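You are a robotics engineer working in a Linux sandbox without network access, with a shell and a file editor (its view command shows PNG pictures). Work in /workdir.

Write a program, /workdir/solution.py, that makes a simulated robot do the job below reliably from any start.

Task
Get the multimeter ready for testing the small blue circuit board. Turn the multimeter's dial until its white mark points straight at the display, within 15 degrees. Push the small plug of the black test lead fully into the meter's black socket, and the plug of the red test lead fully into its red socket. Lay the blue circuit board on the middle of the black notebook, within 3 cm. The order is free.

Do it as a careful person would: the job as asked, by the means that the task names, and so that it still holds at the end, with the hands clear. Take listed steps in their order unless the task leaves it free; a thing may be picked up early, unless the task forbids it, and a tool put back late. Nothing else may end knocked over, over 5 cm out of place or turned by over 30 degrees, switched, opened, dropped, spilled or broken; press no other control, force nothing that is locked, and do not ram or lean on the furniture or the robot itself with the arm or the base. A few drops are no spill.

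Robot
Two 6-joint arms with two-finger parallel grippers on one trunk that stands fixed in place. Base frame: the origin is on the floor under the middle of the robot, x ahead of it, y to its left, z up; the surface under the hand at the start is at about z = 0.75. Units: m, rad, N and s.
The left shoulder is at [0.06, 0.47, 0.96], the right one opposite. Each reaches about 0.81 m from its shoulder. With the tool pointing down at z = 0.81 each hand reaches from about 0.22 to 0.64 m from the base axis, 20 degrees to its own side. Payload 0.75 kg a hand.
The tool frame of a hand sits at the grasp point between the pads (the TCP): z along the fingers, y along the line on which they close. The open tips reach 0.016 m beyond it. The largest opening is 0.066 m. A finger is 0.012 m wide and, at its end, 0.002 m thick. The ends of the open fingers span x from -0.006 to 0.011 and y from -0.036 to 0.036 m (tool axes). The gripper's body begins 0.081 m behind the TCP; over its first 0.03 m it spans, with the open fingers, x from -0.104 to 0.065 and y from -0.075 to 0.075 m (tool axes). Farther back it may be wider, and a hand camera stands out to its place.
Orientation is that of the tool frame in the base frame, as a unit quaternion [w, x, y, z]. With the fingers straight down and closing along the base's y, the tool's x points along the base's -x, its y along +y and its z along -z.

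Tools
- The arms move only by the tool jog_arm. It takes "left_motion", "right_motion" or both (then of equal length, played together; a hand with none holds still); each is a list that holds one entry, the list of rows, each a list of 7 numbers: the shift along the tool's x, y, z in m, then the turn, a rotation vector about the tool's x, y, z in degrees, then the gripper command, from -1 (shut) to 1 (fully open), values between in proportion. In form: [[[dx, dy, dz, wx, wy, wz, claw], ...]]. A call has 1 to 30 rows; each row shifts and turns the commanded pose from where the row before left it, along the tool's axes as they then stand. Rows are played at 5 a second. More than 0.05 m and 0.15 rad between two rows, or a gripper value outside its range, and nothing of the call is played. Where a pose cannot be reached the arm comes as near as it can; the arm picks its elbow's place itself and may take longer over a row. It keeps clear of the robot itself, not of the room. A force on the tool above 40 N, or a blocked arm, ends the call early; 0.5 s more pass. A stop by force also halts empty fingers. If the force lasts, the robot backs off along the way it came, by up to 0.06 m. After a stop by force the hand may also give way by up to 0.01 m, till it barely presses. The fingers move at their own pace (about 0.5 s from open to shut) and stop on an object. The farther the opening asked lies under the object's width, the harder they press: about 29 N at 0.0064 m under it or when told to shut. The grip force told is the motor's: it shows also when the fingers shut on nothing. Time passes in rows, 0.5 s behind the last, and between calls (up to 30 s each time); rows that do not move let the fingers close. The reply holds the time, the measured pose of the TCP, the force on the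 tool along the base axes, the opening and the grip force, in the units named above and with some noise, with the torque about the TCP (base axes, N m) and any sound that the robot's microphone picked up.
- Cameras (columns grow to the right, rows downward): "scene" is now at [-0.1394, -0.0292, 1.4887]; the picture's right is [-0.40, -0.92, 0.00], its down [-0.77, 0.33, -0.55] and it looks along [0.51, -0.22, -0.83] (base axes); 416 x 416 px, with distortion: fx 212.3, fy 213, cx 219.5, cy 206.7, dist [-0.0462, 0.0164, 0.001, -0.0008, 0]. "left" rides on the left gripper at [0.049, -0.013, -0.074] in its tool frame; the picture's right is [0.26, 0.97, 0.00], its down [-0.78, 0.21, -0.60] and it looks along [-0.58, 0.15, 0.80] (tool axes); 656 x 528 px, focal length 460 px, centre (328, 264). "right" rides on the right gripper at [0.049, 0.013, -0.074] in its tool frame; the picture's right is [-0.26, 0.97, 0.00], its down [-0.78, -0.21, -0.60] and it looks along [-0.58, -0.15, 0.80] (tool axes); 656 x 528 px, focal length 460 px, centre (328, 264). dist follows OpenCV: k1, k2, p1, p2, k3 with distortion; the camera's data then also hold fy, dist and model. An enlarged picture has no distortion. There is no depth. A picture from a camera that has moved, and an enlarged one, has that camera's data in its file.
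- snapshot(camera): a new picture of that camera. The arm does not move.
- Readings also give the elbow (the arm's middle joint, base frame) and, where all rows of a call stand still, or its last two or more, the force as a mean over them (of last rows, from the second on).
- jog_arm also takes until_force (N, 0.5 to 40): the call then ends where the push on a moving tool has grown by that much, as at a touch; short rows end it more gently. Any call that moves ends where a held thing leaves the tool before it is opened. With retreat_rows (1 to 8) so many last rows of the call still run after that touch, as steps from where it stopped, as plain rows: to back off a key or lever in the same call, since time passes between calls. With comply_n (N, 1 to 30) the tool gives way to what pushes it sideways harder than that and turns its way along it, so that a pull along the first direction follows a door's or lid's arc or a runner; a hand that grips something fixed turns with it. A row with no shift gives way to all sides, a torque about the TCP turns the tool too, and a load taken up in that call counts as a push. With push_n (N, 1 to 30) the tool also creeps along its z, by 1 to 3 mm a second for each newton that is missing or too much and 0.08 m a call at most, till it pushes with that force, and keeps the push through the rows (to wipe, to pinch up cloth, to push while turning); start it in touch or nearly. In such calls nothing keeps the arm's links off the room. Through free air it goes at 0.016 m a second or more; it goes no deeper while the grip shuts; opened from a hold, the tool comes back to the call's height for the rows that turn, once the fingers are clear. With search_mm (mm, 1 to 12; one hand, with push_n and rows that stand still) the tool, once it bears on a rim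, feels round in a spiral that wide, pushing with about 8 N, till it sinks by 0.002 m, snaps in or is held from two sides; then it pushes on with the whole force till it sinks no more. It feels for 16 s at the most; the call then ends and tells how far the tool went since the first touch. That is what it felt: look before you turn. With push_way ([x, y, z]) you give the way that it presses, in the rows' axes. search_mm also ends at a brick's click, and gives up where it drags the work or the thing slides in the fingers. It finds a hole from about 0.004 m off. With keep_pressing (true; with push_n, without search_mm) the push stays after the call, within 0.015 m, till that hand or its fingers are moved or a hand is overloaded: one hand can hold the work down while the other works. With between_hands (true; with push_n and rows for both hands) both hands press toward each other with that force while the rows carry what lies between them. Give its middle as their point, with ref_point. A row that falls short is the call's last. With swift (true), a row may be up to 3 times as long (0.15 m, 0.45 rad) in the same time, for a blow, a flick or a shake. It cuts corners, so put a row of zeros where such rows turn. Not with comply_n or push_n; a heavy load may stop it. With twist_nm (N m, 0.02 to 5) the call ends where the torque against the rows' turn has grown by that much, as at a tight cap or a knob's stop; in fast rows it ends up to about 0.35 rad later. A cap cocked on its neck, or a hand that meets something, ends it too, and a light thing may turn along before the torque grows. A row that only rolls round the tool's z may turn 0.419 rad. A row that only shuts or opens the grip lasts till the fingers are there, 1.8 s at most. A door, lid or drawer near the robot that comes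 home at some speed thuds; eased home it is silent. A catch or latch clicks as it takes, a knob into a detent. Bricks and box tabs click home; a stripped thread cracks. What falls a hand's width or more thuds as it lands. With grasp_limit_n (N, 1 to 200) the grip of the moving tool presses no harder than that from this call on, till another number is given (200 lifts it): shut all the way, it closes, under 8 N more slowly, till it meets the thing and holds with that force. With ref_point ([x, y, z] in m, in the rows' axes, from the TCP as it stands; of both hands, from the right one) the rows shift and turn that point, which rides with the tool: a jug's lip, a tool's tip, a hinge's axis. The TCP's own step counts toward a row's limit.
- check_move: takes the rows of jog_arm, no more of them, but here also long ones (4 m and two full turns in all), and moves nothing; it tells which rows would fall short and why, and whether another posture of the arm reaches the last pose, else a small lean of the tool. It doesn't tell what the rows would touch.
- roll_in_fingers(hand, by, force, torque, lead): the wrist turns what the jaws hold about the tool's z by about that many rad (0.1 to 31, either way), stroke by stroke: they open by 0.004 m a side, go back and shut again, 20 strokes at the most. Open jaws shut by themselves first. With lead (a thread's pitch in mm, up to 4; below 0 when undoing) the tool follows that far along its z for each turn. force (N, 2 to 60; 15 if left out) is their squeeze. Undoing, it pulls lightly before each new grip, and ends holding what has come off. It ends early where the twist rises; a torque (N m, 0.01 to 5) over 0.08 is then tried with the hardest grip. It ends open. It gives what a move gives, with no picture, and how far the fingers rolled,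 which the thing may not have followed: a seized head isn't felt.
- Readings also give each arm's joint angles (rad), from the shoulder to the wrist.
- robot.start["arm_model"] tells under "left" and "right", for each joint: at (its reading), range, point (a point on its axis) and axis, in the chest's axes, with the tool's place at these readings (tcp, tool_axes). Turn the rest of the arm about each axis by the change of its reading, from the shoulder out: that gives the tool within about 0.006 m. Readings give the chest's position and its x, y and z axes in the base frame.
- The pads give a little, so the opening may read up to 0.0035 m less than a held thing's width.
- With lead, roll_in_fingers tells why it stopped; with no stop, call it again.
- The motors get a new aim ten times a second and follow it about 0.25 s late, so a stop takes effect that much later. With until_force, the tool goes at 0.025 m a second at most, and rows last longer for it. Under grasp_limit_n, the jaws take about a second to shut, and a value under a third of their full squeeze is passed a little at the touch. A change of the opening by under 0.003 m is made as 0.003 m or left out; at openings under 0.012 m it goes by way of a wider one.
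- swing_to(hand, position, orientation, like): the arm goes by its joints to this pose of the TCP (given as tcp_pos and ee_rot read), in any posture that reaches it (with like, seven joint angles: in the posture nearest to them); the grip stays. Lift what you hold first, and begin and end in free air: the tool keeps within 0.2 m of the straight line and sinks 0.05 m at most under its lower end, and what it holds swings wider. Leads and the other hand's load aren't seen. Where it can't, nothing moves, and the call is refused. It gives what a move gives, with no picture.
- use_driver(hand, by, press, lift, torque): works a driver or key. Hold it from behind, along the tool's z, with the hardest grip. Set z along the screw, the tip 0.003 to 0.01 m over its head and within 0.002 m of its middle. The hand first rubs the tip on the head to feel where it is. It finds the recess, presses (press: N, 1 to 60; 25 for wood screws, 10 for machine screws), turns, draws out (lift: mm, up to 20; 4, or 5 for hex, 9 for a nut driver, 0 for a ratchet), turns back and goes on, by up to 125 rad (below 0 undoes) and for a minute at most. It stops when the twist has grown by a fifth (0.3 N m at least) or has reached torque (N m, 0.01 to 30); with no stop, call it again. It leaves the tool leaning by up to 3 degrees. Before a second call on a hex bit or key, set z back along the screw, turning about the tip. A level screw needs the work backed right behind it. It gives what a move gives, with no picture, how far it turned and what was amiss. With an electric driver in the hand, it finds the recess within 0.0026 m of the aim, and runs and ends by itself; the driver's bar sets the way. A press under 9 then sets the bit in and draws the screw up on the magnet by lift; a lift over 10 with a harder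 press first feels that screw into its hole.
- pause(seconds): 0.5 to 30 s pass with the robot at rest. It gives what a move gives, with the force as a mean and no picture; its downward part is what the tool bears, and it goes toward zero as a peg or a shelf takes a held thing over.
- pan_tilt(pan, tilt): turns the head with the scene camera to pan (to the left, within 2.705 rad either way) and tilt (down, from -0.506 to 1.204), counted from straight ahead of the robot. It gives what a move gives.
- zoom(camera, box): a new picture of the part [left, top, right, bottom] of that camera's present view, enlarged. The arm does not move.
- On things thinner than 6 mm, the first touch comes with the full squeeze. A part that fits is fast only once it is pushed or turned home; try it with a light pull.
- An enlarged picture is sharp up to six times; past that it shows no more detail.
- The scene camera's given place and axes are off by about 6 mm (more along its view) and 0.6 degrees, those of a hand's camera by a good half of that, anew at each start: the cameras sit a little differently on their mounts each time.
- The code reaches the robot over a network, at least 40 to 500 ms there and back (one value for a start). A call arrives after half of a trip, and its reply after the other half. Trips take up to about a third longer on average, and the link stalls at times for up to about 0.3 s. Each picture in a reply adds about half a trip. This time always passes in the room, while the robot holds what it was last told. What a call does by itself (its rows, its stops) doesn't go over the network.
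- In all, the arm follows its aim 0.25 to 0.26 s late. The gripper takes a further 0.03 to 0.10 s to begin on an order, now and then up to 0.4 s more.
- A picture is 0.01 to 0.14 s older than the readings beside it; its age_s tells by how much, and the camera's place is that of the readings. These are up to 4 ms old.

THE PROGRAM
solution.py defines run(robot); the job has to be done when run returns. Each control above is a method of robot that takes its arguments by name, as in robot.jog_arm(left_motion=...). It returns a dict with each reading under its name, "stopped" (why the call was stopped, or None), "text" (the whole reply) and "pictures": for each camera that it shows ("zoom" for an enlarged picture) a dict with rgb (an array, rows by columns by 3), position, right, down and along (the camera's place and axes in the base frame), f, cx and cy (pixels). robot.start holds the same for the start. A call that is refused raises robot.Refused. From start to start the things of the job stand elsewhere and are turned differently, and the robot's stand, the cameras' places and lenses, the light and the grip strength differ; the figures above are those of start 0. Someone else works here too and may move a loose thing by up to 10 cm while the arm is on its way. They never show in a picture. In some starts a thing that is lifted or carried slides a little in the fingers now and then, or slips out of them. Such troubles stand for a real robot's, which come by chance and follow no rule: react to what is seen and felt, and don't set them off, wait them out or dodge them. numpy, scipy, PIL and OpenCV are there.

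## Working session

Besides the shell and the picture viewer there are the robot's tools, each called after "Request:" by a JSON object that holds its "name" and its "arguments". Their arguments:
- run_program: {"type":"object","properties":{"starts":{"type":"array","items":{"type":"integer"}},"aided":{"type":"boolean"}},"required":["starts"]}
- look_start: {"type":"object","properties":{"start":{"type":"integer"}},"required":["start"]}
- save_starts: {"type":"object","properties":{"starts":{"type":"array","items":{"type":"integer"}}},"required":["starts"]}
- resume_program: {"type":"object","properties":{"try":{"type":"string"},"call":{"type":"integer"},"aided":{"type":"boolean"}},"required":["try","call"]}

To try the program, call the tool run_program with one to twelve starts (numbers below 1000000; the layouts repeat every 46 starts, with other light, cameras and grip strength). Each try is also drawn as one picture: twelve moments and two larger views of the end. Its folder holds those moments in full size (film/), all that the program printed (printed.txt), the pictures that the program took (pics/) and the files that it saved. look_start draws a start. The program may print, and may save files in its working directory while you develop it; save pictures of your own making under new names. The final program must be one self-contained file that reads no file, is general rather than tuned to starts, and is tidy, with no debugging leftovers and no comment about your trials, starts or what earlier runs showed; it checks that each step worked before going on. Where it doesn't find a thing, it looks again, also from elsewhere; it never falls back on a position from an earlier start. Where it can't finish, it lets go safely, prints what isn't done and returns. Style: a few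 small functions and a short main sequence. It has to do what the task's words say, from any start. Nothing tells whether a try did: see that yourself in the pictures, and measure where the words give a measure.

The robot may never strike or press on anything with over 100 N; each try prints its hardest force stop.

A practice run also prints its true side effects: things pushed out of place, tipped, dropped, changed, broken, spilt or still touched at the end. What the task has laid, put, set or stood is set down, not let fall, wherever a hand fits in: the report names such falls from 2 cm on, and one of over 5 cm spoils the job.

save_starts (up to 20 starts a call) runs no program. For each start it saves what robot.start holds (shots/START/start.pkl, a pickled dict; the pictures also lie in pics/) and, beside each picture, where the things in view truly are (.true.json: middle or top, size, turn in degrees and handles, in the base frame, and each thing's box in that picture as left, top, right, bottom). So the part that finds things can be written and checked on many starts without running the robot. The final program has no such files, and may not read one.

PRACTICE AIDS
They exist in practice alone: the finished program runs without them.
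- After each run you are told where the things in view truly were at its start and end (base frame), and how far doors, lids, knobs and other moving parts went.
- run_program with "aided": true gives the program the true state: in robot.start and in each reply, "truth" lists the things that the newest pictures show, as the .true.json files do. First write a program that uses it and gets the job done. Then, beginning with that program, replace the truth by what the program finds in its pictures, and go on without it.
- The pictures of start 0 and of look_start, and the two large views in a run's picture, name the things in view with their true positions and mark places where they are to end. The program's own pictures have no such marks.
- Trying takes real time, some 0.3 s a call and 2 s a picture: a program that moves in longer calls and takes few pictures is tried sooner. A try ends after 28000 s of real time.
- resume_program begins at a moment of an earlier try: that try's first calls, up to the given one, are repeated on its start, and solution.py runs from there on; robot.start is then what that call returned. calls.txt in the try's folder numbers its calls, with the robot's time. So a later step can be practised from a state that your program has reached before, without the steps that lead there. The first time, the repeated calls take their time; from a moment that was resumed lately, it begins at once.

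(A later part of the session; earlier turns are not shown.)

```bash
cd /workdir; cat dev/lead.py; cat dev/main.py 2>/dev/null || cat main.py
```

```text
AWAY = {"red": 90, "black": -90}


def roll_of(plug):
    return np.degrees(np.arctan2(plug[2, 1], plug[2, 2]))


def lies(plug):
    return abs(roll_of(plug)) > 55


def as_gripped(plug):
    """The pose into which the shutting fingers roll the plug: upright, or leaning off the robot's plate
    where that is near. One that lies is left on its side, to be set up by a turn of the hand."""
    roll, pivot = roll_of(plug), frame(NECK if lies(plug) else 7 * MM * UP)
    lean = np.interp(plug[0, 3] - PLATE_EDGE, [0.02, 0.06], [20, 0]) * plug[1, 0]
    return plug @ pivot @ turn("x", (90 * np.sign(roll) if lies(plug) else lean) - roll) @ inverse(pivot)


def opening_for(plug):
    return 16 * MM if lies(plug) else 24 * MM


def plug_grips(bench, plug):
    """Costs, arms and tool poses in the plug's frame for taking it across its lead: by its
    body, or where it lies by its sleeve."""
    for arm, flip, tilt in product(bench.arms, (180, 0), (12, 22, 2, -10, 32, -22)):
        grip = pinch(6 * MM * UP, flip, tilt)
        if lies(plug):
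            grip = frame(NECK + [0.012, 0, 0]) @ turn("x", -roll_of(plug)) @ pinch(-5 * MM * UP, flip, tilt)
        pose = plug @ grip
        room = gap(apply(pose, finger_edges(opening_for(plug))), bench.blocks[1:])
        if room > 2 * MM and arm.reaches(pose, bench.blocks) and arm.reaches(backed(pose, 0.033), bench.blocks):
            yield abs(tilt - 12) / 40 + flip / 900 + max(1 - room / 0.01, 0) + arm.strain(pose), arm, grip


def carry_cost(bench, arm, plug, place, grip):
    """The cost of taking a plug to a place: least where its lead runs back the way it came."""
    pose = place @ grip
    if not (arm.reaches(pose, bench.blocks, -5 * MM if lies(plug) else 0.012) and arm.reaches(raised(pose, 0.025), bench.blocks)):
        return np.inf
    change = np.degrees(arm.joints_for(pose) - arm.solve(plug @ grip)) * arm.sense
    turned = change[0] - change[5] + wrap(heading(place) - heading(plug) - change[0] + change[5])
    trail = apply(inverse(plug), place[:3, 3]) - [0.06, 0, 0]
    return ((turned - np.degrees(np.arctan2(-trail[1], -trail[0]))) / 120) ** 2 + 2 * arm.strain(pose)


def room_beside(other, pose):
    """How near the fingers at a pose come to a seated plug, both in the meter's frame."""
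    tips = apply(pose, np.vstack([finger_edges(width) for width in (8 * MM, 14 * MM)]))
    spine = apply(other, np.linspace([0, 0, 0], [18 * MM, 0, 0], 7))
    return norm((tips[tips[:, 2] < 17 * MM, None] - spine)[..., :2]).min(initial=1) - 4.5 * MM


def plug_plans(bench, colour, plug):
    """Costs, arms, grips and places in the meter's frame for taking the plug to its socket."""
    for (cost, arm, grip), swing in product(plug_grips(bench, plug), range(-90, 91, 15)):
        place = level(SOCKETS[colour], AWAY[colour] + swing)
        room = min([room_beside(other, place @ grip) for other in bench.seated.values()], default=1)
        if room > 0:
            patches = bench.in_sight(arm, bench.meter @ raised(place, 8 * MM) @ grip)
            cost += (swing / 150) ** 2 + max(1 - room / (4 * MM), 0) + max(1 - patches / 20, 0)
            yield cost + carry_cost(bench, arm, plug, bench.meter @ place, grip), arm, grip, place


def stopovers(bench, arm, colour, plug, grip):
    """Costs and poses on the bare desk where the plug can be stood and gripped anew. For one that lay,
    the hand leans sideways and as low as its body allows."""
    target = plug[:3, 3] if lies(plug) else (apply(bench.meter, SOCKETS[colour]) + [0.3, 0, DESK]) / 2
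    stance = frame(0.04 * UP) @ turn("x", 0.2 * roll_of(plug)) if lies(plug) else np.eye(4)
    for place in sorted(bench.free_places(0.02), key=lambda place: norm(place - target))[:56:7]:
        cost, yaw = min((carry_cost(bench, arm, plug, level(place, yaw) @ stance, grip), yaw) for yaw in range(0, 360, 30))
        if cost < np.inf:
            onward = min((plan[0] for plan in plug_plans(bench, colour, level(place, yaw))), default=np.inf)
            yield 2 * cost + min(onward, 10) + 3 * norm(place - target), level(place, yaw) @ stance


def see_plug(arm, colour, guesses, reach):
    """The pose of a plug that is like one of the guesses, and its score. The guesses come in groups;
    the next one is tried where something like a plug shows, but not quite."""
    middle = apply(guesses[0][0], NECK)
    view = arm.look(middle, norm(apply(arm.pose, arm.lens.pose[:3, 3]) - middle) / (0.03 + 1.5 * reach))
    found = []
    for group in guesses:
        score, plug = search_plug(view, colour, group, reach, arm.fingers)
        found.append((score - 0.25 * (abs(roll_of(plug)) > 20), plug))
        trace("see plug", colour, round(score, 2), show(plug), round(roll_of(plug)))
        if score > 1.3:
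            break
    score, plug = max(found, key=lambda entry: entry[0])
    keep("plug", view, P=plug, tool=arm.pose, width=arm.width, colour=colour)
    return score, plug


def see_held(arm, held, parts=PLUG + [PIN]):
    """The plug's pose in the fingers, from the last one."""
    arm.expect(4.5 * MM, 11 * MM, "the plug")
    view = arm.look(apply(arm.pose, TIP), 2.6)
    near = [arm.fingers[int(arm.lens.pose[1, 3] > 0)]]
    fits = []
    for slid in (0, 1.5 * MM, -1.5 * MM, 4 * MM, -4 * MM, 8 * MM):
        guess = arm.pose @ held @ frame(slid * UP)
        fits.append(fit_plug(view, guess, parts, near, [0.0015, 0.0007, 0.002, 0.02, 0.1, 0.1]))
        if len(fits) >= 3 and max(fit[0] for fit in fits) > 1.3:
            break
    score, plug = max(fits, key=lambda fit: fit[0])
    trace("see held", round(score, 2), np.round(step_to(arm.pose @ held, plug) * [1e3, 1e3, 1e3, 57, 57, 57], 1), arm.width)
    keep("held", view, P=plug, tool=arm.pose, width=arm.width, guess=arm.pose @ held)
    held = inverse(arm.pose) @ plug
    axis, side = held[:3, 2] * [1, 0, 1] / norm(held[::2, 2]), [0, np.sign(held[1, 1]), 0]
    return frame(held[:3, 3], np.column_stack([np.cross(side, axis), side, axis]))


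def plug_guesses(bench, colour):
    """Where the plug was last seen, and then whatever is like it and could be gripped."""
    yield from [bench.last_seen[colour]] if colour in bench.last_seen else []
    for view, hiders in bench.views():
        for score, guess in sorted(plug_likenesses(view, colour, hiders), key=lambda entry: -entry[0])[:3]:
            trace("guess", round(score, 2), show(guess))
            if score > 0.6 - 0.06 * bench.tries and any(any(plug_grips(bench, guess @ turned)) for turned in yawed(60, 180)):
                yield guess[:3, 3]


def find_plug(bench, colour):
    """Looks from near by at whatever may be the plug, till it is the plug, standing, leaning or lying."""
    tried = [np.zeros(3)]
    for guess in plug_guesses(bench, colour):
        if norm(tried - guess).min() > 0.02:
            tried.append(guess)
            poses = [[frame([*guess[:2], DESK]) @ resting(yaw, roll) for yaw, roll in product(range(0, 360, 10), rolls)]
                     for rolls in ([0], [-35, 35], [-70, 70])]
            score, plug = see_plug(bench.face(guess, 0.15), colour, poses, 0.025)
            if score > 0.85:
                bench.last_seen[colour] = plug[:3, 3]
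                return plug
    raise Trouble(f"the {colour} plug was not found")


def pick_plug(bench, arm, colour, plug, grip):
    """Takes the plug and lifts it; gives its pose in the fingers."""
    bench.take(arm)
    arm.travel(backed(as_gripped(plug) @ grip, 0.033), bench.blocks)
    arm.grip(opening_for(plug))
    for height, reach in [(0.013, 0.02), (0, 0.004)]:
        neck = frame(apply(plug, NECK))
        score, seen = see_plug(arm, colour, [[neck @ turn("z", yaw) @ inverse(neck) @ plug for yaw in (-12, -4, 4, 12)]], reach)
        if score < 0.6 or lies(seen) != lies(plug):
            raise Trouble(f"the {colour} plug is not where it was seen")
        plug = seen
        arm.settle(backed(as_gripped(plug) @ grip, height), 1.6 * MM)
    held = inverse(arm.pose) @ as_gripped(plug)
    held[1, 3] *= lies(plug)
    keep("lying", arm.look(apply(arm.pose, TIP), 2)) if lies(plug) else 0  # dbg
    arm.grip(0)
    tell(arm, "plug shut")
    keep("lying", arm.look(apply(arm.pose, TIP), 2)) if lies(plug) else 0  # dbg
    arm.expect(4.5 * MM, 11 * MM, "the plug")
    arm.rise(0.025)
    return held if lies(plug) else see_held(arm, held)


def stand_plug(bench, arm, place, held):
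    arm.travel(raised(place, 0.02) @ inverse(held), bench.blocks, 0.7)
    arm.settle(raised(place, 0.006) @ inverse(held), 2 * MM)
    arm.glide(raised(place, -MM) @ inverse(held))
    tell(arm, "plug stood")
    keep("stood", arm.look(apply(arm.pose, TIP), 2))
    arm.release(16 * MM)
    keep("stood", arm.look())


def push_home(arm, base, socket, most):
    """Presses the held plug down, ever harder and against its drift, till it snaps in or is felt to miss."""
    rest, offs = np.array([arm.aim] * 2), []
    for force in range(6, most + 1, 4):
        drift = np.sum(np.subtract(offs, offs[:1]).reshape(-1, 3), 0) * [1, 1, 0]
        pressed = arm.snapped or arm.press(base, -force * UP - 1500 * drift, rest)
        offs.append(apply(arm.pose, base) - socket)
        trace("  press", force, np.round(offs[-1] * 1e3, 1), arm.force, arm.snapped)
        if force == 6: keep("touch", arm.look(apply(arm.pose, TIP), 2.6), tool=arm.pose, width=arm.width); keep("touchm", arm.look()); note("touch", off=offs[-1], base=base)  # dbg
        beside = len(offs) > 1 and offs[0][2] < 0 and norm(offs[0][:2]) > 1.5 * MM
        if arm.snapped or not pressed or beside or offs[-1][2] < -3 * MM or norm(offs[-1][:2]) > 5 * MM:
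            break
    trace("PUSH", arm.name, round(arm.slack(arm.pose), 3), force, arm.snapped)
    arm.relax()


def lookouts(bench, arm, pose):
    """Costs and poses near a given one, and turned like it, from which the multimeter shows well."""
    for shift in grid((-0.045, 0.045, 7), (-0.045, 0.045, 7), (0, 0, 1)):
        if arm.reaches(frame(shift) @ pose, bench.blocks, 0.006):
            yield 4 * norm(shift) + max(1 - bench.in_sight(arm, frame(shift) @ pose) / 32, 0), frame(shift) @ pose


def seat_plug(bench, arm, colour, place, held):
    """Brings the held plug over its socket and pushes it in. Gives its last pose in the fingers."""
    def over(height, shift=0.0):
        return bench.meter @ place @ frame([shift, 0, height]) @ inverse(held)

    arm.travel(*cheapest(lookouts(bench, arm, over(0.028)), "the socket is out of reach"), bench.blocks, 0.7)
    held = see_held(arm, held)
    bench.see_meter(arm)
    arm.glide(over(0.024))
    for shift, most in [(0, 34), (0, 34), (MM, 34), (-MM, 34), (0, 46)]:
        seen = False
        for height in (11 * MM, 6 * MM):
            arm.settle(over(height), 1.5 * MM, held[:3, 3])
            held = see_held(arm, held) if height > 0.01 else see_held(arm, held, PLUG)
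            seen |= bench.glimpse_meter(arm)
            off = step_to(bench.meter @ place, arm.pose @ held)
            trace("  over", np.round(off * [1e3, 1e3, 1e3, 57, 57, 57], 1))
            note("over", colour=colour, place=place, meter=bench.meter, plug=arm.pose @ held)
            arm.snapped |= norm(off[:3]) < 1.5 * MM
            tip = apply(inverse(held), TIP)
            if arm.snapped:
                break
            if not (abs(tip[0]) < 5 * MM and 3 * MM < tip[2] < 12 * MM and arm.reaches(over(0), bench.blocks, 0.004)):
                return held
        else:
            trace("BLIND") if not seen else 0
            arm.settle(over(3.5 * MM, shift), 0.5 * MM, held[:3, 3])
            arm.nudge(held[:3, 3], apply(over(1.0 * MM, shift), held[:3, 3]))
            push_home(arm, held[:3, 3], apply(over(0, shift), held[:3, 3]), most)
        if arm.snapped:
            bench.seated[colour] = place
            with suppress(Trouble): held = see_held(arm, held, PLUG); bench.glimpse_meter(arm); note("in", colour=colour, place=place, meter=bench.meter, plug=arm.pose @ held)  # dbg
            arm.release(14 * MM)
            break
    return held


def plug_is_in(bench, colour):
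    """Whether the plug is seen to stand in its socket as it was pushed in."""
    for choice in range(3):
        arm = bench.face(apply(bench.meter, [0, -0.02, 0]), 0.16, 22, choice=choice)
        bench.see_meter(arm)
        place = bench.meter @ bench.seated[colour]
        view = arm.look(apply(place, [0, 0, 8 * MM]), 3.5)
        score, plug = fit_plug(view, place, PLUG, arm.fingers, [0.0005, 0.0005, 0.0005, 0.02, 0.02, 0.1])
        trace("SEATED", colour, round(score, 2), np.round(step_to(place, plug) * [1e3, 1e3, 1e3, 57, 57, 57], 1))
        keep("seated", view, P=plug, tool=arm.pose, width=arm.width)
        if score > 0.6:
            return True
    return False


def precedence(bench, colour):
    """Least for the plug to be taken first: one near its socket, where the other lead would come to lie
    on it, or near the desk's edge, where the other lead could sweep it off."""
    plug = find_plug(bench, colour)[:3, 3]
    return norm(plug - apply(bench.meter, SOCKETS[colour])) - 4 * max(PLATE_EDGE + 0.06 - plug[0], 0)


def plug_in(bench, colour):
    """True where the plug is seen in its socket; else takes it there, or stands it at a better place."""
    if colour in bench.seated and plug_is_in(bench, colour):
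        return True
    seen = find_plug(bench, colour)
    bench.seated.pop(colour, None)
    plug = as_gripped(seen)
    plans = [] if lies(plug) else [plan for plan in plug_plans(bench, colour, plug) if plan[0] < 3 + bench.tries]
    grips = [(*grip, None) for grip in plug_grips(bench, plug)]
    arm, grip, place = cheapest(plans or grips, f"the {colour} plug is out of reach")
    trace("PLAN", colour, round(min(p[0] for p in plans or grips), 2), arm.name, "flip", round(heading(grip) + 180) % 360, "tilt", round(-np.degrees(np.arcsin(grip[2, 0]))), "swing", "LYING" if lies(plug) else None if place is None else round(wrap(heading(place) - AWAY[colour])))
    held = pick_plug(bench, arm, colour, seen, grip)
    if place is not None:
        held = seat_plug(bench, arm, colour, place, held)
    if colour not in bench.seated:
        stopover, = cheapest(stopovers(bench, arm, colour, arm.gripped_at @ held, inverse(held)), "there is no room for a plug")
        trace("STOPOVER", show(stopover))
        stand_plug(bench, arm, stopover, held)
        bench.last_seen[colour] = stopover[:3, 3]
    return False


def attempt(bench, step, *details):
    """The result of a step. After trouble there is none: the hands let go, and the desk is in doubt."""
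    try:
        if bench.in_doubt:
            bench.find_meter()
        return step(bench, *details)
    except (Trouble, bench.robot.Refused) as trouble:
        print(f"Trouble: {trouble}.")
        trace("TROUBLE", trouble)
        bench.let_go()
        return None


def persist(bench, step, *details):
    """Repeats a step till it sees its work done, and tells whether it did."""
    for bench.tries in range(6):
        if attempt(bench, step, *details):
            return True
    return False


def run(robot):
    bench = Bench(robot)
    persist(bench, turn_dial)
    persist(bench, lay_board, True)
    colours = sorted(SOCKETS, key=lambda colour: attempt(bench, precedence, colour) or 1)
    steps = {f"the {colour} plug": (plug_in, colour) for colour in colours}
    steps |= {"the blue board": (lay_board,), "the dial": (turn_dial,)}
    for _ in range(2):
        grips = [arm.gripped_at for arm in bench.arms]
        left = [name for name, step in steps.items() if not persist(bench, *step)]
        if all(arm.gripped_at is grip for arm, grip in zip(bench.arms, grips)):
            break
    for arm in bench.arms:
        with suppress(Trouble):
            bench.park(arm)
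    print("Not done: " + ", ".join(left) + "." if left else "All done.")
    print('\n'.join(l[:60] for l in LOG if l.startswith(('PLAN r','PLAN bl','PUSH','STOP','LYING','BLIND')))[:600])  # dbg
```

```bash
cd /workdir; cat dev/shape.py dev/plug.py dev/held.py
```

```text
def ring(radius, level, axis=2, lift=0.0):
    """A circle round the z axis (or, raised by lift, round the x axis), given in mm."""
    x, y = arc(0, 0, radius, 0, 351).T
    points = [x, y, 0 * x + level] if axis == 2 else [0 * x + level, x, y + lift]
    return np.column_stack(points) * MM


def finger_parts(width):
    """The two fingers as convex point sets in the tool's frame."""
    half = width / MM / 2 + 1
    slices = [(-2.3, 7.9, 2.0, 16), (-11.0, 17.9, 18.0, -29)]
    finger = np.array([[x, half + y, z] for front, back, thick, z in slices
                       for x in (front, back) for y in (0, thick)]) * MM
    return [finger * [1, -1, 1], finger]


def finger_edges(width):
    """Points along the fingers' edges, from their tips to the gripper's body."""
    shares = np.r_[0:0.3:6j, 0.5:2.1:6j][:, None, None]
    return np.vstack([*np.vstack([part[:4] + shares * (part[4:] - part[:4]) for part in finger_parts(width)])])


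def hull_of(view, points):
    pixels = view.project(points)
    order = cv2.convexHull(np.float32(pixels), returnPoints=False).ravel()
    return np.r_[order, order[0]], pixels


def covered(view, parts, pixels, margin=0.0):
    """Which pixels lie within the outline of one of the convex parts."""
    inside = np.zeros(pixels.shape[:-1], bool)
    for part in parts:
        order, corners = hull_of(view, part)
        edges = np.diff(corners[order], axis=0)
        normals = edges[:, ::-1] * [1, -1] / (norm(edges)[:, None] + 1e-9)
        inside |= (pixels @ normals.T - np.sum(corners[order[:-1]] * normals, 1)).max(-1) < margin
    return inside


def outline(view, pose, parts, hiders=(), count=60):
    """Points of a body that form its outline in a view, and the outward normals there."""
    placed = [apply(pose, part) for part in parts]
    points, normals = [], []
    for k, part in enumerate(parts):
        order, corners = hull_of(view, placed[k])
        edges = np.diff(corners[order], axis=0)
        lengths = np.r_[0, np.cumsum(norm(edges))]
        stations = (np.arange(count) + 0.5) / count * lengths[-1]
        edge = edges[np.searchsorted(lengths, stations) - 1]
        on = np.column_stack([np.interp(stations, lengths, column) for column in part[order].T])
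        pixels = view.project(apply(pose, on))
        free = ~covered(view, placed[:k] + placed[k + 1:], pixels, 1) & ~covered(view, hiders, pixels, 3)
        free &= ((pixels > 2) & (pixels < view.size - 3)).all(1)
        points.append(on[free])
        normals.append((edge[:, ::-1] * [1, -1] / norm(edge)[:, None])[free])
    return np.vstack(points), np.vstack(normals)


def edges_near(shade, pixels, normals, reach):
    """How far along each normal the shade falls off most steeply, and by how much."""
    along = np.linspace(-reach, reach, 41)
    spots = np.float32(pixels[:, None] + normals[:, None] * along[:, None])
    profile = cv2.remap(shade, spots, None, cv2.INTER_LINEAR, borderMode=cv2.BORDER_REPLICATE)
    fall = -gaussian_filter1d(profile, 1.5, order=1, mode="nearest") * 3.8
    peak = np.argmax(fall * np.exp(-0.5 * (along / reach) ** 2), 1).clip(1, 39)
    low, top, high = (fall[range(len(peak)), peak + k] for k in (-1, 0, 1))
    fine = np.clip((low - high) / (2 * np.minimum(low - 2 * top + high, -1e-6)), -1, 1)
    return along[peak] + fine * reach / 20, np.clip(top, 0, None)


def fit_outline(view, shade, guess, parts, spread, reaches, hiders=()):
    """Moves a body from its guessed pose, by about `spread` at most, till its outline lies on the
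    edges of `shade` (1 on the body, 0 off it). Gives the pose and the share of outline that fits."""
    pose = guess
    scale = view.f / norm(apply(guess, parts[0][0]) - view.pose[:3, 3])
    for reach in np.multiply(reaches, scale):
        points, normals = outline(view, pose, parts, hiders)
        if len(points) < 10:
            return guess, 0.0
        pixels = view.project(apply(pose, points))
        smooth = cv2.GaussianBlur(shade, (0, 0), max(0.6, reach / 20))
        shifts, strength = edges_near(smooth, pixels, normals, max(reach, 5))
        weight = np.clip(strength / 0.25 - 0.3, 0, 1)

        def off(step):
            return np.sum((view.project(apply(nudged(pose, step), points)) - pixels) * normals, 1) - shifts

        def misses(step):
            soft = np.arcsinh(off(step) / (reach / 8)) * weight
            return np.r_[soft, step_to(guess, nudged(pose, step)) / spread]

        step = least_squares(misses, np.zeros(6), x_scale=np.array(spread), max_nfev=15).x
        fits = np.mean((abs(off(step)) < max(0.25 * MM * scale, 1.2)) * weight)
        pose = nudged(pose, step)
    return pose, fits


def block(length, width, height):
    return grid((-length / 2, length / 2, 2), (-width / 2, width / 2, 2), (0, height, 2)) * MM


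CAP = [ring(4.04, 14.95), ring(4.5, 14.38)]
PLUG = [np.vstack([ring(4.04, 0), ring(4.5, 0.57), *CAP]),
        np.vstack([ring(3.89, 2, 0, 10.5), ring(3.53, 11.95, 0, 10.5), ring(2.36, 17.8, 0, 10.5)])]
BOARD = [block(42, 32, 2)]
NOTEBOOK = [block(155, 210, 13)]
COVER = DESK + 13 * MM


def shade_of(rgb, colour):
    """1 where a picture has the colour, 0 where it has not."""
    red, green, blue = np.moveaxis(cv2.GaussianBlur(rgb, (0, 0), 0.6) + 12, -1, 0)
    redness = np.clip(((red - green) / (red + green) - 0.13) / 0.2, 0, 1)
    blueness = np.clip(((blue - red) / (blue + red) - 0.05) / 0.15, 0, 1) * np.clip((blue - green) / 15, 0, 1)
    greenness = np.clip(((green - red) / (green + red) - 0.17) / 0.15, 0, 1)
    brightness = red / np.percentile(red, 85)
    return {"red": redness, "blue": blueness,
            "black": np.clip((0.62 - brightness) / 0.3, 0, 1) * (1 - redness) * (1 - greenness),
            "dark": np.clip((0.85 - brightness) / 0.3, 0, 1) * (1 - redness) * (1 - blueness)}[colour]


def spot_body(view, colour, guess, parts, turns, reach, pitch, hiders=()):
    """Score and pose of the best likeness of a body's silhouette within reach of a guess."""
    plane = frame(guess[:3, 3])
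    shadows = [[view.on_plane(view.project(apply(guess @ turned, part)), plane)[:, :2] for part in parts]
               for turned in turns]
    side = int(max(abs(shadow).max() for shadow in sum(shadows, [])) / pitch) + 6
    image, seen = view.plan(plane, (reach + side * pitch,) * 2, pitch, hiders)
    shade = np.where(seen, shade_of(image, colour), 0.4).astype(np.float32)
    found = []
    for turned, shadow in zip(turns, shadows):
        mask = np.zeros((2 * side + 1,) * 2, np.uint8)
        for points in shadow:
            cv2.fillConvexPoly(mask, cv2.convexHull(np.int32((points * [1, -1] / pitch + side) * 16)), 1, shift=4)
        rim = cv2.dilate(mask, cv2.getStructuringElement(cv2.MORPH_ELLIPSE, (11, 11))) - mask
        scores = cv2.matchTemplate(shade, np.float32(mask / mask.sum() - rim / rim.sum()), cv2.TM_CCORR)
        _, score, _, pixel = cv2.minMaxLoc(scores)
        found.append((score, frame(plan_point(scores, pixel, pitch)) @ guess @ turned))
    return max(found, key=lambda entry: entry[0])


def yawed(step, last=360):
    return [turn("z", yaw) for yaw in range(0, last, step)]


def plug_likenesses(view, colour, hiders=()):
    """What looks like a plug in a wide view of the desk, as scores and poses."""
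    plane = frame([0.34, 0, DESK + 8 * MM])
    image, seen = view.plan(plane, (0.2, 0.4), MM, hiders)
    shade = shade_of(image, colour) * seen
    blobs = cv2.GaussianBlur(shade, (0, 0), 3.5) - cv2.GaussianBlur(shade, (0, 0), 14)
    rows, columns = np.nonzero((blobs == cv2.dilate(blobs, np.ones((15, 15)))) & (blobs > 0.25))
    places = apply(plane, plan_point(image, np.column_stack([columns, rows]), MM)) - 8 * MM * UP
    return [spot_body(view, colour, frame(place), PLUG, yawed(20), 12 * MM, 0.7 * MM, hiders) for place in places]


def edge_field(view, point):
    """Strength and doubled direction of a picture's edges, faint ones too, and the pixels a mm at a point."""
    scale = MM * view.f / norm(point - view.pose[:3, 3])
    smooth = cv2.GaussianBlur(np.sqrt(view.rgb + 4), (0, 0), max(0.1 * scale, 0.8))
    down, right = np.gradient(smooth * scale, axis=(0, 1))
    field = np.sum((right + 1j * down) ** 2, -1)
    field /= cv2.GaussianBlur(abs(field), (0, 0), 0.3 * scale) + 1.0
    return np.float32(np.dstack([field.real, field.imag])), scale


def edges_of(view, pose, layers):
    """Points and doubled normals of a body's outlines. A layer is a list of parts and what may hide them."""
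    points, normals = (np.vstack(each) for each in zip(*[outline(view, pose, *layer) for layer in layers]))
    return points, np.column_stack([normals[:, 0] ** 2 - normals[:, 1] ** 2, 2 * normals[:, 0] * normals[:, 1]])


def fit_edges(view, guess, layers, spread):
    """The mean edge strength and the pose, near a guess, at which a body's outlines lie best along edges."""
    (field, scale), random = edge_field(view, guess[:3, 3]), np.random.default_rng(0)
    mean, cover = np.zeros(6), np.diag(np.square(spread))
    for blur in np.geomspace(0.18, 0.05, 13):
        points, doubled = edges_of(view, nudged(guess, mean), layers)
        if len(points) < 30:
            return 0.0, guess
        steps = random.multivariate_normal(mean, cover, 2500)
        moved = points @ Rotation.from_rotvec(-steps[:, 3:]).as_matrix() + steps[:, None, :3]
        pixels = np.float32(view.project(apply(guess, moved)))
        found = cv2.remap(cv2.GaussianBlur(field, (0, 0), blur * scale), pixels, None, cv2.INTER_LINEAR)
        scores = np.mean(np.sum(found * doubled, -1), 1)
        best = steps[np.argsort(0.004 * norm(steps / spread) ** 2 - scores)[:30]]
        mean, cover = best.mean(0), 2.8 * np.cov(best.T)
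    return scores.max(), nudged(guess, mean)


PIN = np.vstack([ring(1.87, 0), ring(1.87, -10.3)])
NECK = np.array([0, 0, 11 * MM])
CORE = np.vstack([grid((-2, 2, 3), (0, 0, 1), (2, 11, 4)), grid((6, 15, 4), (-1.5, 1.5, 2), (10.5, 10.5, 1))]) * MM


def plug_layers(parts, hiders):
    return [([part - NECK for part in parts], hiders)] + [([rim - NECK for rim in rims], (), 40) for rims in (CAP[:1], CAP)]


def fit_plug(view, guess, parts, hiders, spread):
    """A score and the plug's pose by its outline and its cap's rims, whatever lies behind it."""
    score, pose = fit_edges(view, guess @ frame(NECK), plug_layers(parts, hiders), np.array(spread))
    return score, pose @ frame(-NECK)


def resting(yaw, roll):
    """The pose of a plug that rests on the plane z = 0, rolled about its lead."""
    pose = turn("z", yaw) @ turn("x", roll)
    return frame(-apply(pose, NECK) * [1, 1, 0] - apply(pose, PLUG[0])[:, 2].min() * UP) @ pose


def search_plug(view, colour, guesses, reach, hiders):
    """The best score and pose of a plug that differs from one of the guesses by a shift within reach."""
    field, scale = edge_field(view, guesses[0][:3, 3])
    shade = np.float32(shade_of(view.rgb, colour))
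    near = cv2.dilate(shade, np.ones((int(2 * scale) | 1,) * 2))
    hidden = covered(view, hiders, np.dstack(np.indices(near.shape)[::-1]), scale / 2)
    field = cv2.GaussianBlur(field * (near * ~hidden)[..., None], (0, 0), 0.4 * scale)
    shade[hidden] = 0.9

    def sample(image, pose, points, shifts=np.zeros((1, 2))):
        pixels = np.float32(view.project(apply(pose, points)) + shifts[:, None])
        return cv2.remap(image, pixels, None, cv2.INTER_LINEAR)

    shifts, found = grid(*[(-reach, reach, int(reach / (0.3 * MM)))] * 2) * scale / MM, []
    for guess in guesses:
        neck = guess @ frame(NECK)
        points, doubled = edges_of(view, neck, plug_layers(PLUG, ()))
        scores = np.mean(np.sum(sample(field, neck, points[::2], shifts) * doubled[::2], -1), 1)
        scores *= 1 + sample(shade, guess, CORE, shifts).mean(1)
        way = view.on_plane(view.project(neck[:3, 3]) + shifts[np.argmax(scores)], frame(neck[:3, 3]))
        found.append((scores.max(), frame(way) @ guess))
    found = sorted(found, key=lambda entry: -entry[0])[:4]
    fits = [fit_plug(view, pose, PLUG + [PIN] * int(lies(pose)), hiders, [MM, MM, MM, 0.12, 0.12, 0.08]) for _, pose in found]
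    fits = [(score * (1 + sample(shade, pose, CORE).mean()) / 2, pose) for score, pose in fits]
    return max(fits, key=lambda fit: fit[0])
```

```bash
cd /workdir; cat dev/meter.py dev/dbg.py dev/xlib.py; cat ds.py a53.py tr.py vw3.py; ls runs | tail -30
```

```text
FACE_Z = DESK + 26 * MM
FACE_HALF = (34 * MM, 68 * MM)
FACE_PITCH = 0.25 * MM
BAR_TOP = 11 * MM
SOCKETS = {"red": np.array([14, -34, 0.7]) * MM, "black": np.array([14, -48, 0.7]) * MM}
# What is printed on the meter: word, left, right, foot and top in tenths of a mm from the dial's axis.
WORDS = [("Corvitap", -221, -59, 586, 622), ("MX", 151, 221, 587, 621), ("CONT", -40, 41, 232, 254),
         ("20V", -206, -137, 159, 185), ("200", 132, 185, 162, 183), ("2V", -266, -220, 16, 42),
         ("20k", 203, 254, 19, 40), ("OFF", -208, -132, -185, -158), ("DIODE", 132, 211, -181, -162),
         ("250", -273, -211, -337, -310), ("V", -201, -173, -337, -310), ("MAX", -165, -82, -337, -310),
         ("V", -49, -20, -344, -313), ("DIGITAL", -241, -118, -422, -401), ("COM", -54, 35, -476, -450),
         ("MULTIMETER", -282, -74, -460, -437), ("2000", -275, -207, -496, -474), ("COUNT", -196, -82, -496, -474)]


def arc(x, y, radius, first=0, last=360):
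    angles = np.radians(np.linspace(first, last, 40))
    return np.column_stack([x + radius * np.cos(angles), y + radius * np.sin(angles)])


def meter_sketch(half, pitch):
    """A drawing of the meter's face from straight above, in grey."""
    image = np.full((2001, 2001), 160, np.uint8)

    def line(points, grey=200, width=0.75):
        pixels = [np.int32(np.round(np.multiply(points, [10, -10]) + 1000))]
        cv2.polylines(image, pixels, False, grey, round(width * 10)) if width else cv2.fillPoly(image, pixels, grey)

    def box(left, low, right, high):
        return [(left, low), (right, low), (right, high), (left, high), (left, low)]

    line(box(-33.3, -57.8, 33.3, 65.7), 62, 0)
    line(box(-24.5, 36.4, 24.5, 56.3), 160, 0)
    line(box(-29.4, -25.3, 29.4, 30.2))
    line([(20, -32.8), (25.5, -32.8), (25.5, -46.4), (20, -46.4)])
    for first, last in [(121, 193), (77, 103), (-13, 59), (-58, -32)]:
        line(arc(0, 0, 19.7, first, last), 170, 0.6)
    for angle in range(-45, 226, 45):
        line([arc(0, 0, radius, angle)[0] for radius in (17.2, 19)], 200, 1.0)
    for x, y, radius, grey in [(14, -34, 5.1, 100), (14, -34, 2.2, 10), (14, -48, 2.2, 10)]:
        line(arc(x, y, radius), grey, 0)
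    for word, left, right, low, high in WORDS:
        text = cv2.putText(np.zeros((200, 1200), np.uint8), word, (20, 150), cv2.FONT_HERSHEY_SIMPLEX, 4, 150, 19)
        x, y, width, height = cv2.boundingRect(text)
        place = image[1000 - high:1000 - low, 1000 + left:1000 + right]
        place += cv2.resize(text[y:y + height, x:x + width], place.shape[::-1], interpolation=cv2.INTER_AREA)
    above = View(dict(rgb=np.dstack([image] * 3), position=UP, right=[1, 0, 0], down=[0, -1, 0], along=-UP,
                      f=10000, cx=1000, cy=1000))
    return above.plan(np.eye(4), half, pitch)[0]


def detail(image, pitch, size):
    """Log brightness without what is wider than size."""
    grey = np.log(image.mean(-1) + 25)
    return grey - cv2.GaussianBlur(grey, (0, 0), size / pitch)


def subpixel_peak(scores):
    _, top, _, (x, y) = cv2.minMaxLoc(scores)
    if not (0 < x < scores.shape[1] - 1 and 0 < y < scores.shape[0] - 1):
        return 0.0, np.zeros(2)
    cuts = np.array([scores[y, x - 1:x + 2], scores[y - 1:y + 2, x]])
    bend = np.minimum(cuts[:, 0] - 2 * cuts[:, 1] + cuts[:, 2], -1e-6)
    return top, [x, y] + (cuts[:, 0] - cuts[:, 2]) / (2 * bend) - (len(scores) - 1) / 2


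class Face:
    """The meter's face as a pattern of patches by which its pose is found in a picture."""

    PATCH = 16

    def __init__(self):
        self.pattern = detail(meter_sketch(FACE_HALF, FACE_PITCH), FACE_PITCH, 2 * MM)
        spots = plan_point(self.pattern, np.dstack(np.indices(self.pattern.shape)[::-1]), FACE_PITCH) / MM
        mask = (norm(spots) > 20) & (abs(spots[..., 0]) < 30.5) & (abs(spots[..., 1] - 4) < 58)
        corners = cv2.goodFeaturesToTrack(self.pattern, 120, 0.02, 12, mask=np.uint8(mask), blockSize=13)
        self.corners = np.int32(corners[:, 0])
        self.points = plan_point(self.pattern, self.corners, FACE_PITCH)

    def matches(self, view, pose, reach):
        """Points of the face and the pixels at which the view shows them."""
        pad = round(reach / FACE_PITCH) + self.PATCH
        image, seen = view.plan(pose, np.add(FACE_HALF, pad * FACE_PITCH), FACE_PITCH)
        now = detail(image, FACE_PITCH, 2 * MM)
        pairs = []
        for corner in self.corners:
            x, y = corner
            patch = cv2.getRectSubPix(self.pattern, (2 * self.PATCH + 1,) * 2, (float(x), float(y)))
            window = now[y:y + 2 * pad + 1, x:x + 2 * pad + 1]
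            score, shift = subpixel_peak(cv2.matchTemplate(window, patch, cv2.TM_CCOEFF_NORMED))
            if score > 0.62 and seen[int(y + pad + shift[1]), int(x + pad + shift[0])]:
                pairs.append([corner, corner + shift])
        points = plan_point(self.pattern, np.reshape(pairs, (-1, 2, 2)), FACE_PITCH)
        return points[:, 0], view.project(apply(pose, points[:, 1]))

    def track(self, view, pose, spread=(0.1, 0.1, 0.1, 0.3, 0.3, 0.3)):
        """The face's pose in the view, from a guess, and the number of patches that agree."""
        guess, agree = pose, 0
        for reach in np.array([6, 3, 1.5, 1]) * MM:
            points, pixels = self.matches(view, pose, reach)
            if len(points) < 5:
                return guess, 0
            scale = norm(pose[:3, 3] - view.pose[:3, 3]) / view.f

            def misses(step):
                moved = nudged(pose, step)
                prior = step_to(guess, moved) / spread
                return np.r_[(view.project(apply(moved, points)) - pixels).ravel() * scale / (reach / 6), prior]

            fit = least_squares(misses, np.zeros(6), loss="cauchy", x_scale=[1, 1, 1, 20, 20, 20])
            pose = nudged(pose, fit.x)
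            agree = np.sum(norm(view.project(apply(pose, points)) - pixels) * scale < 0.35 * MM)
        return pose, agree


def spot_meter(view, guess, reach, yaws, heights=(0,)):
    """Score and pose of the best likeness of the meter's face within reach of a guess."""
    def features(image):
        return np.tanh(4 * detail(cv2.GaussianBlur(image, (0, 0), 0.8), MM, 3 * MM))

    template, found = features(meter_sketch((0.05, 0.08), MM))[15:-15, 18:-18], []
    template -= template.mean()
    energy = np.sum(template ** 2)
    for plane in (raised(guess, height) for height in heights):
        image, seen = view.plan(plane, (reach + 0.075,) * 2, MM)
        image = features(image) * seen
        for yaw in yaws:
            matrix = cv2.getRotationMatrix2D((np.array(image.shape) - 1) / 2, -float(yaw), 1)
            turned = cv2.warpAffine(image, matrix, image.shape)
            spread = cv2.boxFilter(turned ** 2, -1, template.shape[::-1], normalize=False)[65:-65, 32:-32]
            scores = cv2.matchTemplate(turned, template, cv2.TM_CCORR) / np.sqrt((spread + 0.1 * energy) * energy)
            _, score, _, pixel = cv2.minMaxLoc(scores)
            found.append((score, plane @ turn("z", yaw) @ frame(plan_point(scores, pixel, MM))))
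    return max(found, key=lambda entry: entry[0])


def mark_direction(view, meter):
    """The yaw of the dial's white mark in the meter's frame, or None where it does not show."""
    yaws = np.arange(360)
    spots = grid((9 * MM, 14.5 * MM, 12), (-2 * MM, 2 * MM, 3), (BAR_TOP, BAR_TOP, 1))
    pixels = np.float32([view.project(apply(meter @ turn("z", yaw), spots)) for yaw in yaws])
    shade = cv2.remap(np.log(view.rgb.min(-1) + 25), pixels, None, cv2.INTER_LINEAR).reshape(-1, 3, 12)
    stripe = np.percentile(shade[:, 1] - np.maximum(shade[:, 0], shade[:, 2]), 25, axis=1)
    stripe = gaussian_filter1d(stripe, 2, mode="wrap")
    trace("mark", np.argmax(stripe), round(stripe.max(), 2))
    return np.argmax(stripe) if stripe.max() > 0.15 else None


def trace(*words):
    print(*words)


def show(pose):
    return f"{np.round(pose[:3, 3] * 1e3, 1)} yaw {heading(pose):.1f} z {np.round(pose[:3, 2], 3)}"


def draw(view, pose, parts, hiders=(), image=None, colour=(0, 255, 0)):
    image = np.ascontiguousarray(np.clip(view.rgb, 0, 255).astype(np.uint8)) if image is None else image
    points, normals = outline(view, pose, parts, hiders)
    for p in view.project(apply(pose, points)):
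        cv2.circle(image, np.int32(p * 8), 10, colour, -1, cv2.LINE_AA, 3)
    return image


import pickle
from PIL import Image
np.set_printoptions(suppress=True,linewidth=200)
N=[0]
LOG=[]
def trace(*w):
    LOG.append(' '.join(str(x) for x in w));open('log.txt','a').write(LOG[-1]+'\n')
def save(img,tag):
    N[0]+=1;Image.fromarray(np.clip(img,0,255).astype(np.uint8)).save(f'd{N[0]:02d}_{tag}.png')
TRUTH=[None]
def spy(r):
    TRUTH[0]=r.get('truth');return r
def keep(tag,v,**k):
    N[0]+=1;trace('keep',N[0],tag)
    jpg=cv2.imencode('.jpg',np.clip(v.rgb,0,255).astype(np.uint8),[cv2.IMWRITE_JPEG_QUALITY,96,cv2.IMWRITE_JPEG_SAMPLING_FACTOR,cv2.IMWRITE_JPEG_SAMPLING_FACTOR_444])[1]
    pickle.dump(dict(tag=tag,n_=N[0],jpg=jpg,pose=v.pose,f=v.f,centre=v.centre,truth=TRUTH[0],**k),open('views.pkl','ab'))
def note(tag,**k):
    pickle.dump(dict(tag=tag,n_=N[0],truth=None if tag=='jog' else TRUTH[0],**k),open('notes.pkl','ab'))
def truth(r,name):
    return [t for t in r['truth'] if t['name']==name]
def tell(a,tag):
    r=a.reply
    trace(tag,r['stopped'],show(a.pose),a.force,r[a.name+'_ft_torque'],r[a.name+'_width'],r[a.name+'_gripper_force'],[l for l in r['text'].split('\n') if not l.startswith(('left','right','chest','head','clock','truth'))])
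def checkpoint(tag,bench,**k):
    arms=[{n:v for n,v in a.__dict__.items() if n not in('robot','reply','lens')}|{'lensd':a.lens.__dict__} for a in bench.arms]
    pickle.dump((arms,{n:v for n,v in bench.__dict__.items() if n not in('robot','arms','pattern')},bench.pattern.__dict__,k),open(f'ck_{tag}.pkl','wb'));trace('checkpoint',tag,[a.reply.get('clock') for a in bench.arms])
def restore(robot,path):
    st,b,f,k=pickle.load(open(path,'rb'));bench=Bench.__new__(Bench);bench.__dict__.update(b);bench.robot=robot;bench.arms=[]
    bench.pattern=Face.__new__(Face);bench.pattern.__dict__=f
    for s in st:
        a=Arm.__new__(Arm);a.lens=View.__new__(View);a.lens.__dict__=s.pop('lensd');a.__dict__.update(s);a.robot=robot;a.read(robot.start);bench.arms.append(a)
    return bench,k
import sys,glob,re,numpy as np
for r in sys.argv[1:]:
  for f in sorted(glob.glob(f'runs/{r}_start*/log.txt')):
    L=open(f).read().split('\n')
    for i,l in enumerate(L):
        if l.startswith('dial turned'):
            sh=[x for x in L[:i] if x.startswith('dial shut')][-1]
            b=[x for x in L[:i] if x.startswith('sight')][-1]
            a=[x for x in L[i:] if (x.startswith('sight') and not x.startswith('sight 0')) or x.startswith('meter')][0]
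            g=lambda s:[np.array(x.split(),float) for x in re.findall(r'\[([-\d. e]+)\]',s)]
            yaw=lambda s:float(re.search(r'yaw (\S+)',s)[1])
            print(f.split('/')[1],'Fz',g(sh)[2][2],g(l)[2][2],'dz',round(g(l)[0][2]-g(sh)[0][2],1),'tip shift',np.round(g(l)[0][:2]-g(sh)[0][:2],1),'meter turn',round((yaw(a)-yaw(b)+180)%360-180,1),'shift',np.round(g(a)[0][:2]-g(b)[0][:2],1), 'Tz',re.findall(r'\[[-\d.]+, [-\d.]+, ([-\d.]+)\]',l), [x for x in L[i:] if x.startswith('mark')][0])
exec(''.join(open(f'dev/{n}.py').read() for n in ('geo','off')))
for run in sorted(glob.glob('runs/041_start*')+glob.glob('runs/036_start*')):
    L=open(run+'/log.txt').read().split('\n');J=[d for d in views(run,'notes') if d['tag']=='jog']
    for i,l in enumerate(L):
        if l.startswith('PUSH') and l.endswith('True'):
            k=[n for n,d in enumerate(J) if d['line']>i][0]
            print(run[5:],l,'F',J[k-1]['force'],J[k]['force'],'move',np.round((J[k]['J'][0]-J[k-1]['J'][0])[:3,3]*1e3,1),'pop' in L[i+1])
# prints the true plug poses whenever they change
import sys
exec(''.join(open(f'dev/{n}.py').read() for n in ('geo','dbg','meter','shape','plug','held','off')))
S=set()
lo,hi=(int(sys.argv[2]),int(sys.argv[3])) if len(sys.argv)>2 else (0,999)
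for d in views('runs/'+sys.argv[1].replace('_','_start')):
    for t in d['truth'] or []:
        if 'plug' in t['name'] and (tuple(t['centre']),t['yaw'],t['tilt']) not in S:
            S.add((tuple(t['centre']),t['yaw'],t['tilt']))
            if lo<=d['n_']<=hi: print(d['n_'],d['tag'],t['centre'],t['yaw'],t['tilt'])
# usage: vw3.py cols width gamma run:n,n run:n,n
exec(''.join(open(f'dev/{n}.py').read() for n in ('geo','dbg','meter','shape','plug','off')))
ims=[]
for spec in sys.argv[4:]:
  run,ns=spec.split(':');D=views('runs/'+run.replace('_','_start'))
  for d in D:
    if d['tag'] in ns.split(',') or str(d.get('n_')) in ns.split(','):
        v=unpack(d);im=np.uint8(255*(d['rgb']/255.)**float(sys.argv[3]))
        if d['tag']=='survey': im=np.ascontiguousarray(np.rot90(im[290:910,70:570],1))
        if 'P' in d and 'tool' in d: im=draw(v,d['P'],PLUG,[apply(d['tool'],p) for p in finger_parts(d['width'])],im)
        im=cv2.resize(im,(656,528));cv2.putText(im,f"{run} {d.get('n_')} {d['tag']}",(5,25),0,0.9,(0,255,255),2);ims.append(im)
sheet(ims,int(sys.argv[1]),int(sys.argv[2]))
036_start3
036_start5
036_start52
036_start7
036_start9
037_start12
037_start15
037_start2
037_start3
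037_start7
037_start8
038_start12
038_start2
038_start3
038_start7
039_start12
039_start2
039_start3
039_start7
040_start12
040_start3
040_start7
041_start0
041_start13
041_start17
041_start20
041_start21
041_start4
041_start49
041_start6
```

```bash
cd /workdir; grep -H "pop" runs/0[2-4]*/log.txt | head -20; echo; grep -H "^STOP " runs/03[5-9]*/log.txt runs/04*/log.txt | cut -c1-200 | head -50; echo; grep -H "^TROUBLE" runs/03[5-9]*/log.txt runs/04*/log.txt | sed 's/runs.//; s/.log.txt.TROUBLE//' | uniq -c | cut -c1-150
```

```text
runs/027_start4/log.txt:HEARD ['heard: pop']
runs/041_start4/log.txt:HEARD ['heard: pop']

runs/036_start5/log.txt:STOP right [6.  3.8 0.8] 0.079 stopped in row 17 (right hand): the held thing left the tool; the commanded pose is now the measured one
runs/041_start0/log.txt:STOP right [ 4.6 10.3  1.5] 0.067 stopped in row 7 (right hand): the held thing left the tool; the commanded pose is now the measured one
runs/041_start17/log.txt:STOP right [1.6 4.2 0.5] 0.245 stopped in row 7 (right hand): the held thing left the tool; the commanded pose is now the measured one
runs/041_start6/log.txt:STOP right [-2.2 -4.3 -1.1] 0.111 stopped in row 7 (right hand): the held thing left the tool; the commanded pose is now the measured one

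      1 035_start16 the plug is not in the fingers
      3 035_start17 the red plug was not found
      2 035_start17 the red plug is out of reach
      4 035_start17 the red plug was not found
      1 035_start17 the red plug is not where it was seen
      1 036_start0 the multimeter is not where it was seen
      1 036_start17 the blue board is not where it was seen
      1 036_start17 the black plug was not found
      1 036_start17 the black plug lies on its side
      1 036_start17 a place is out of the right arm's reach
      2 036_start17 the black plug was not found
      1 036_start17 the plug is not in the fingers
      1 036_start17 the black plug is not where it was seen
      1 036_start17 the black plug was not found
      1 036_start17 the black plug is not where it was seen
      1 036_start19 the black plug was not found
      1 036_start5 the right arm was stopped: stopped in row 17 (right hand): the held thing left the tool; the commanded pose is now the measured one
      1 037_start3 no grip
      1 037_start3 the plug is not in the fingers
      1 037_start8 there is no room for a plug
      1 037_start8 no grip
      1 038_start12 a place is out of the left arm's reach
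      1 038_start12 a place is out of the right arm's reach
      1 038_start2 the red plug was not found
      1 038_start2 the black plug was not found
      1 038_start3 a place is out of the left arm's reach
      1 038_start3 a place is out of the right arm's reach
      1 038_start7 the red plug was not found
      1 038_start7 a place is out of the left arm's reach
      1 039_start12 the black plug was not found
      1 039_start3 a place is out of the left arm's reach
      1 039_start3 the black plug was not found
      1 039_start7 there is no room for a plug
      1 040_start3 a place is out of the left arm's reach
      1 040_start7 the red plug is out of reach
      1 041_start0 the multimeter is not where it was seen
      1 041_start0 the right arm was stopped: stopped in row 7 (right hand): the held thing left the tool; the commanded pose is now the measured one
      1 041_start13 the blue board is not where it was seen
      1 041_start17 the right arm was stopped: stopped in row 7 (right hand): the held thing left the tool; the commanded pose is now the measured one
      1 041_start17 a place is out of the right arm's reach
      2 041_start17 there is no room for a plug
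      3 041_start17 the black plug is out of reach
      2 041_start17 the black plug was not found
      1 041_start17 the plug is not in the fingers
      1 041_start17 the black plug was not found
      1 041_start17 the black plug is out of reach
      1 041_start6 the right arm was stopped: stopped in row 7 (right hand): the held thing left the tool; the commanded pose is now the measured one
```

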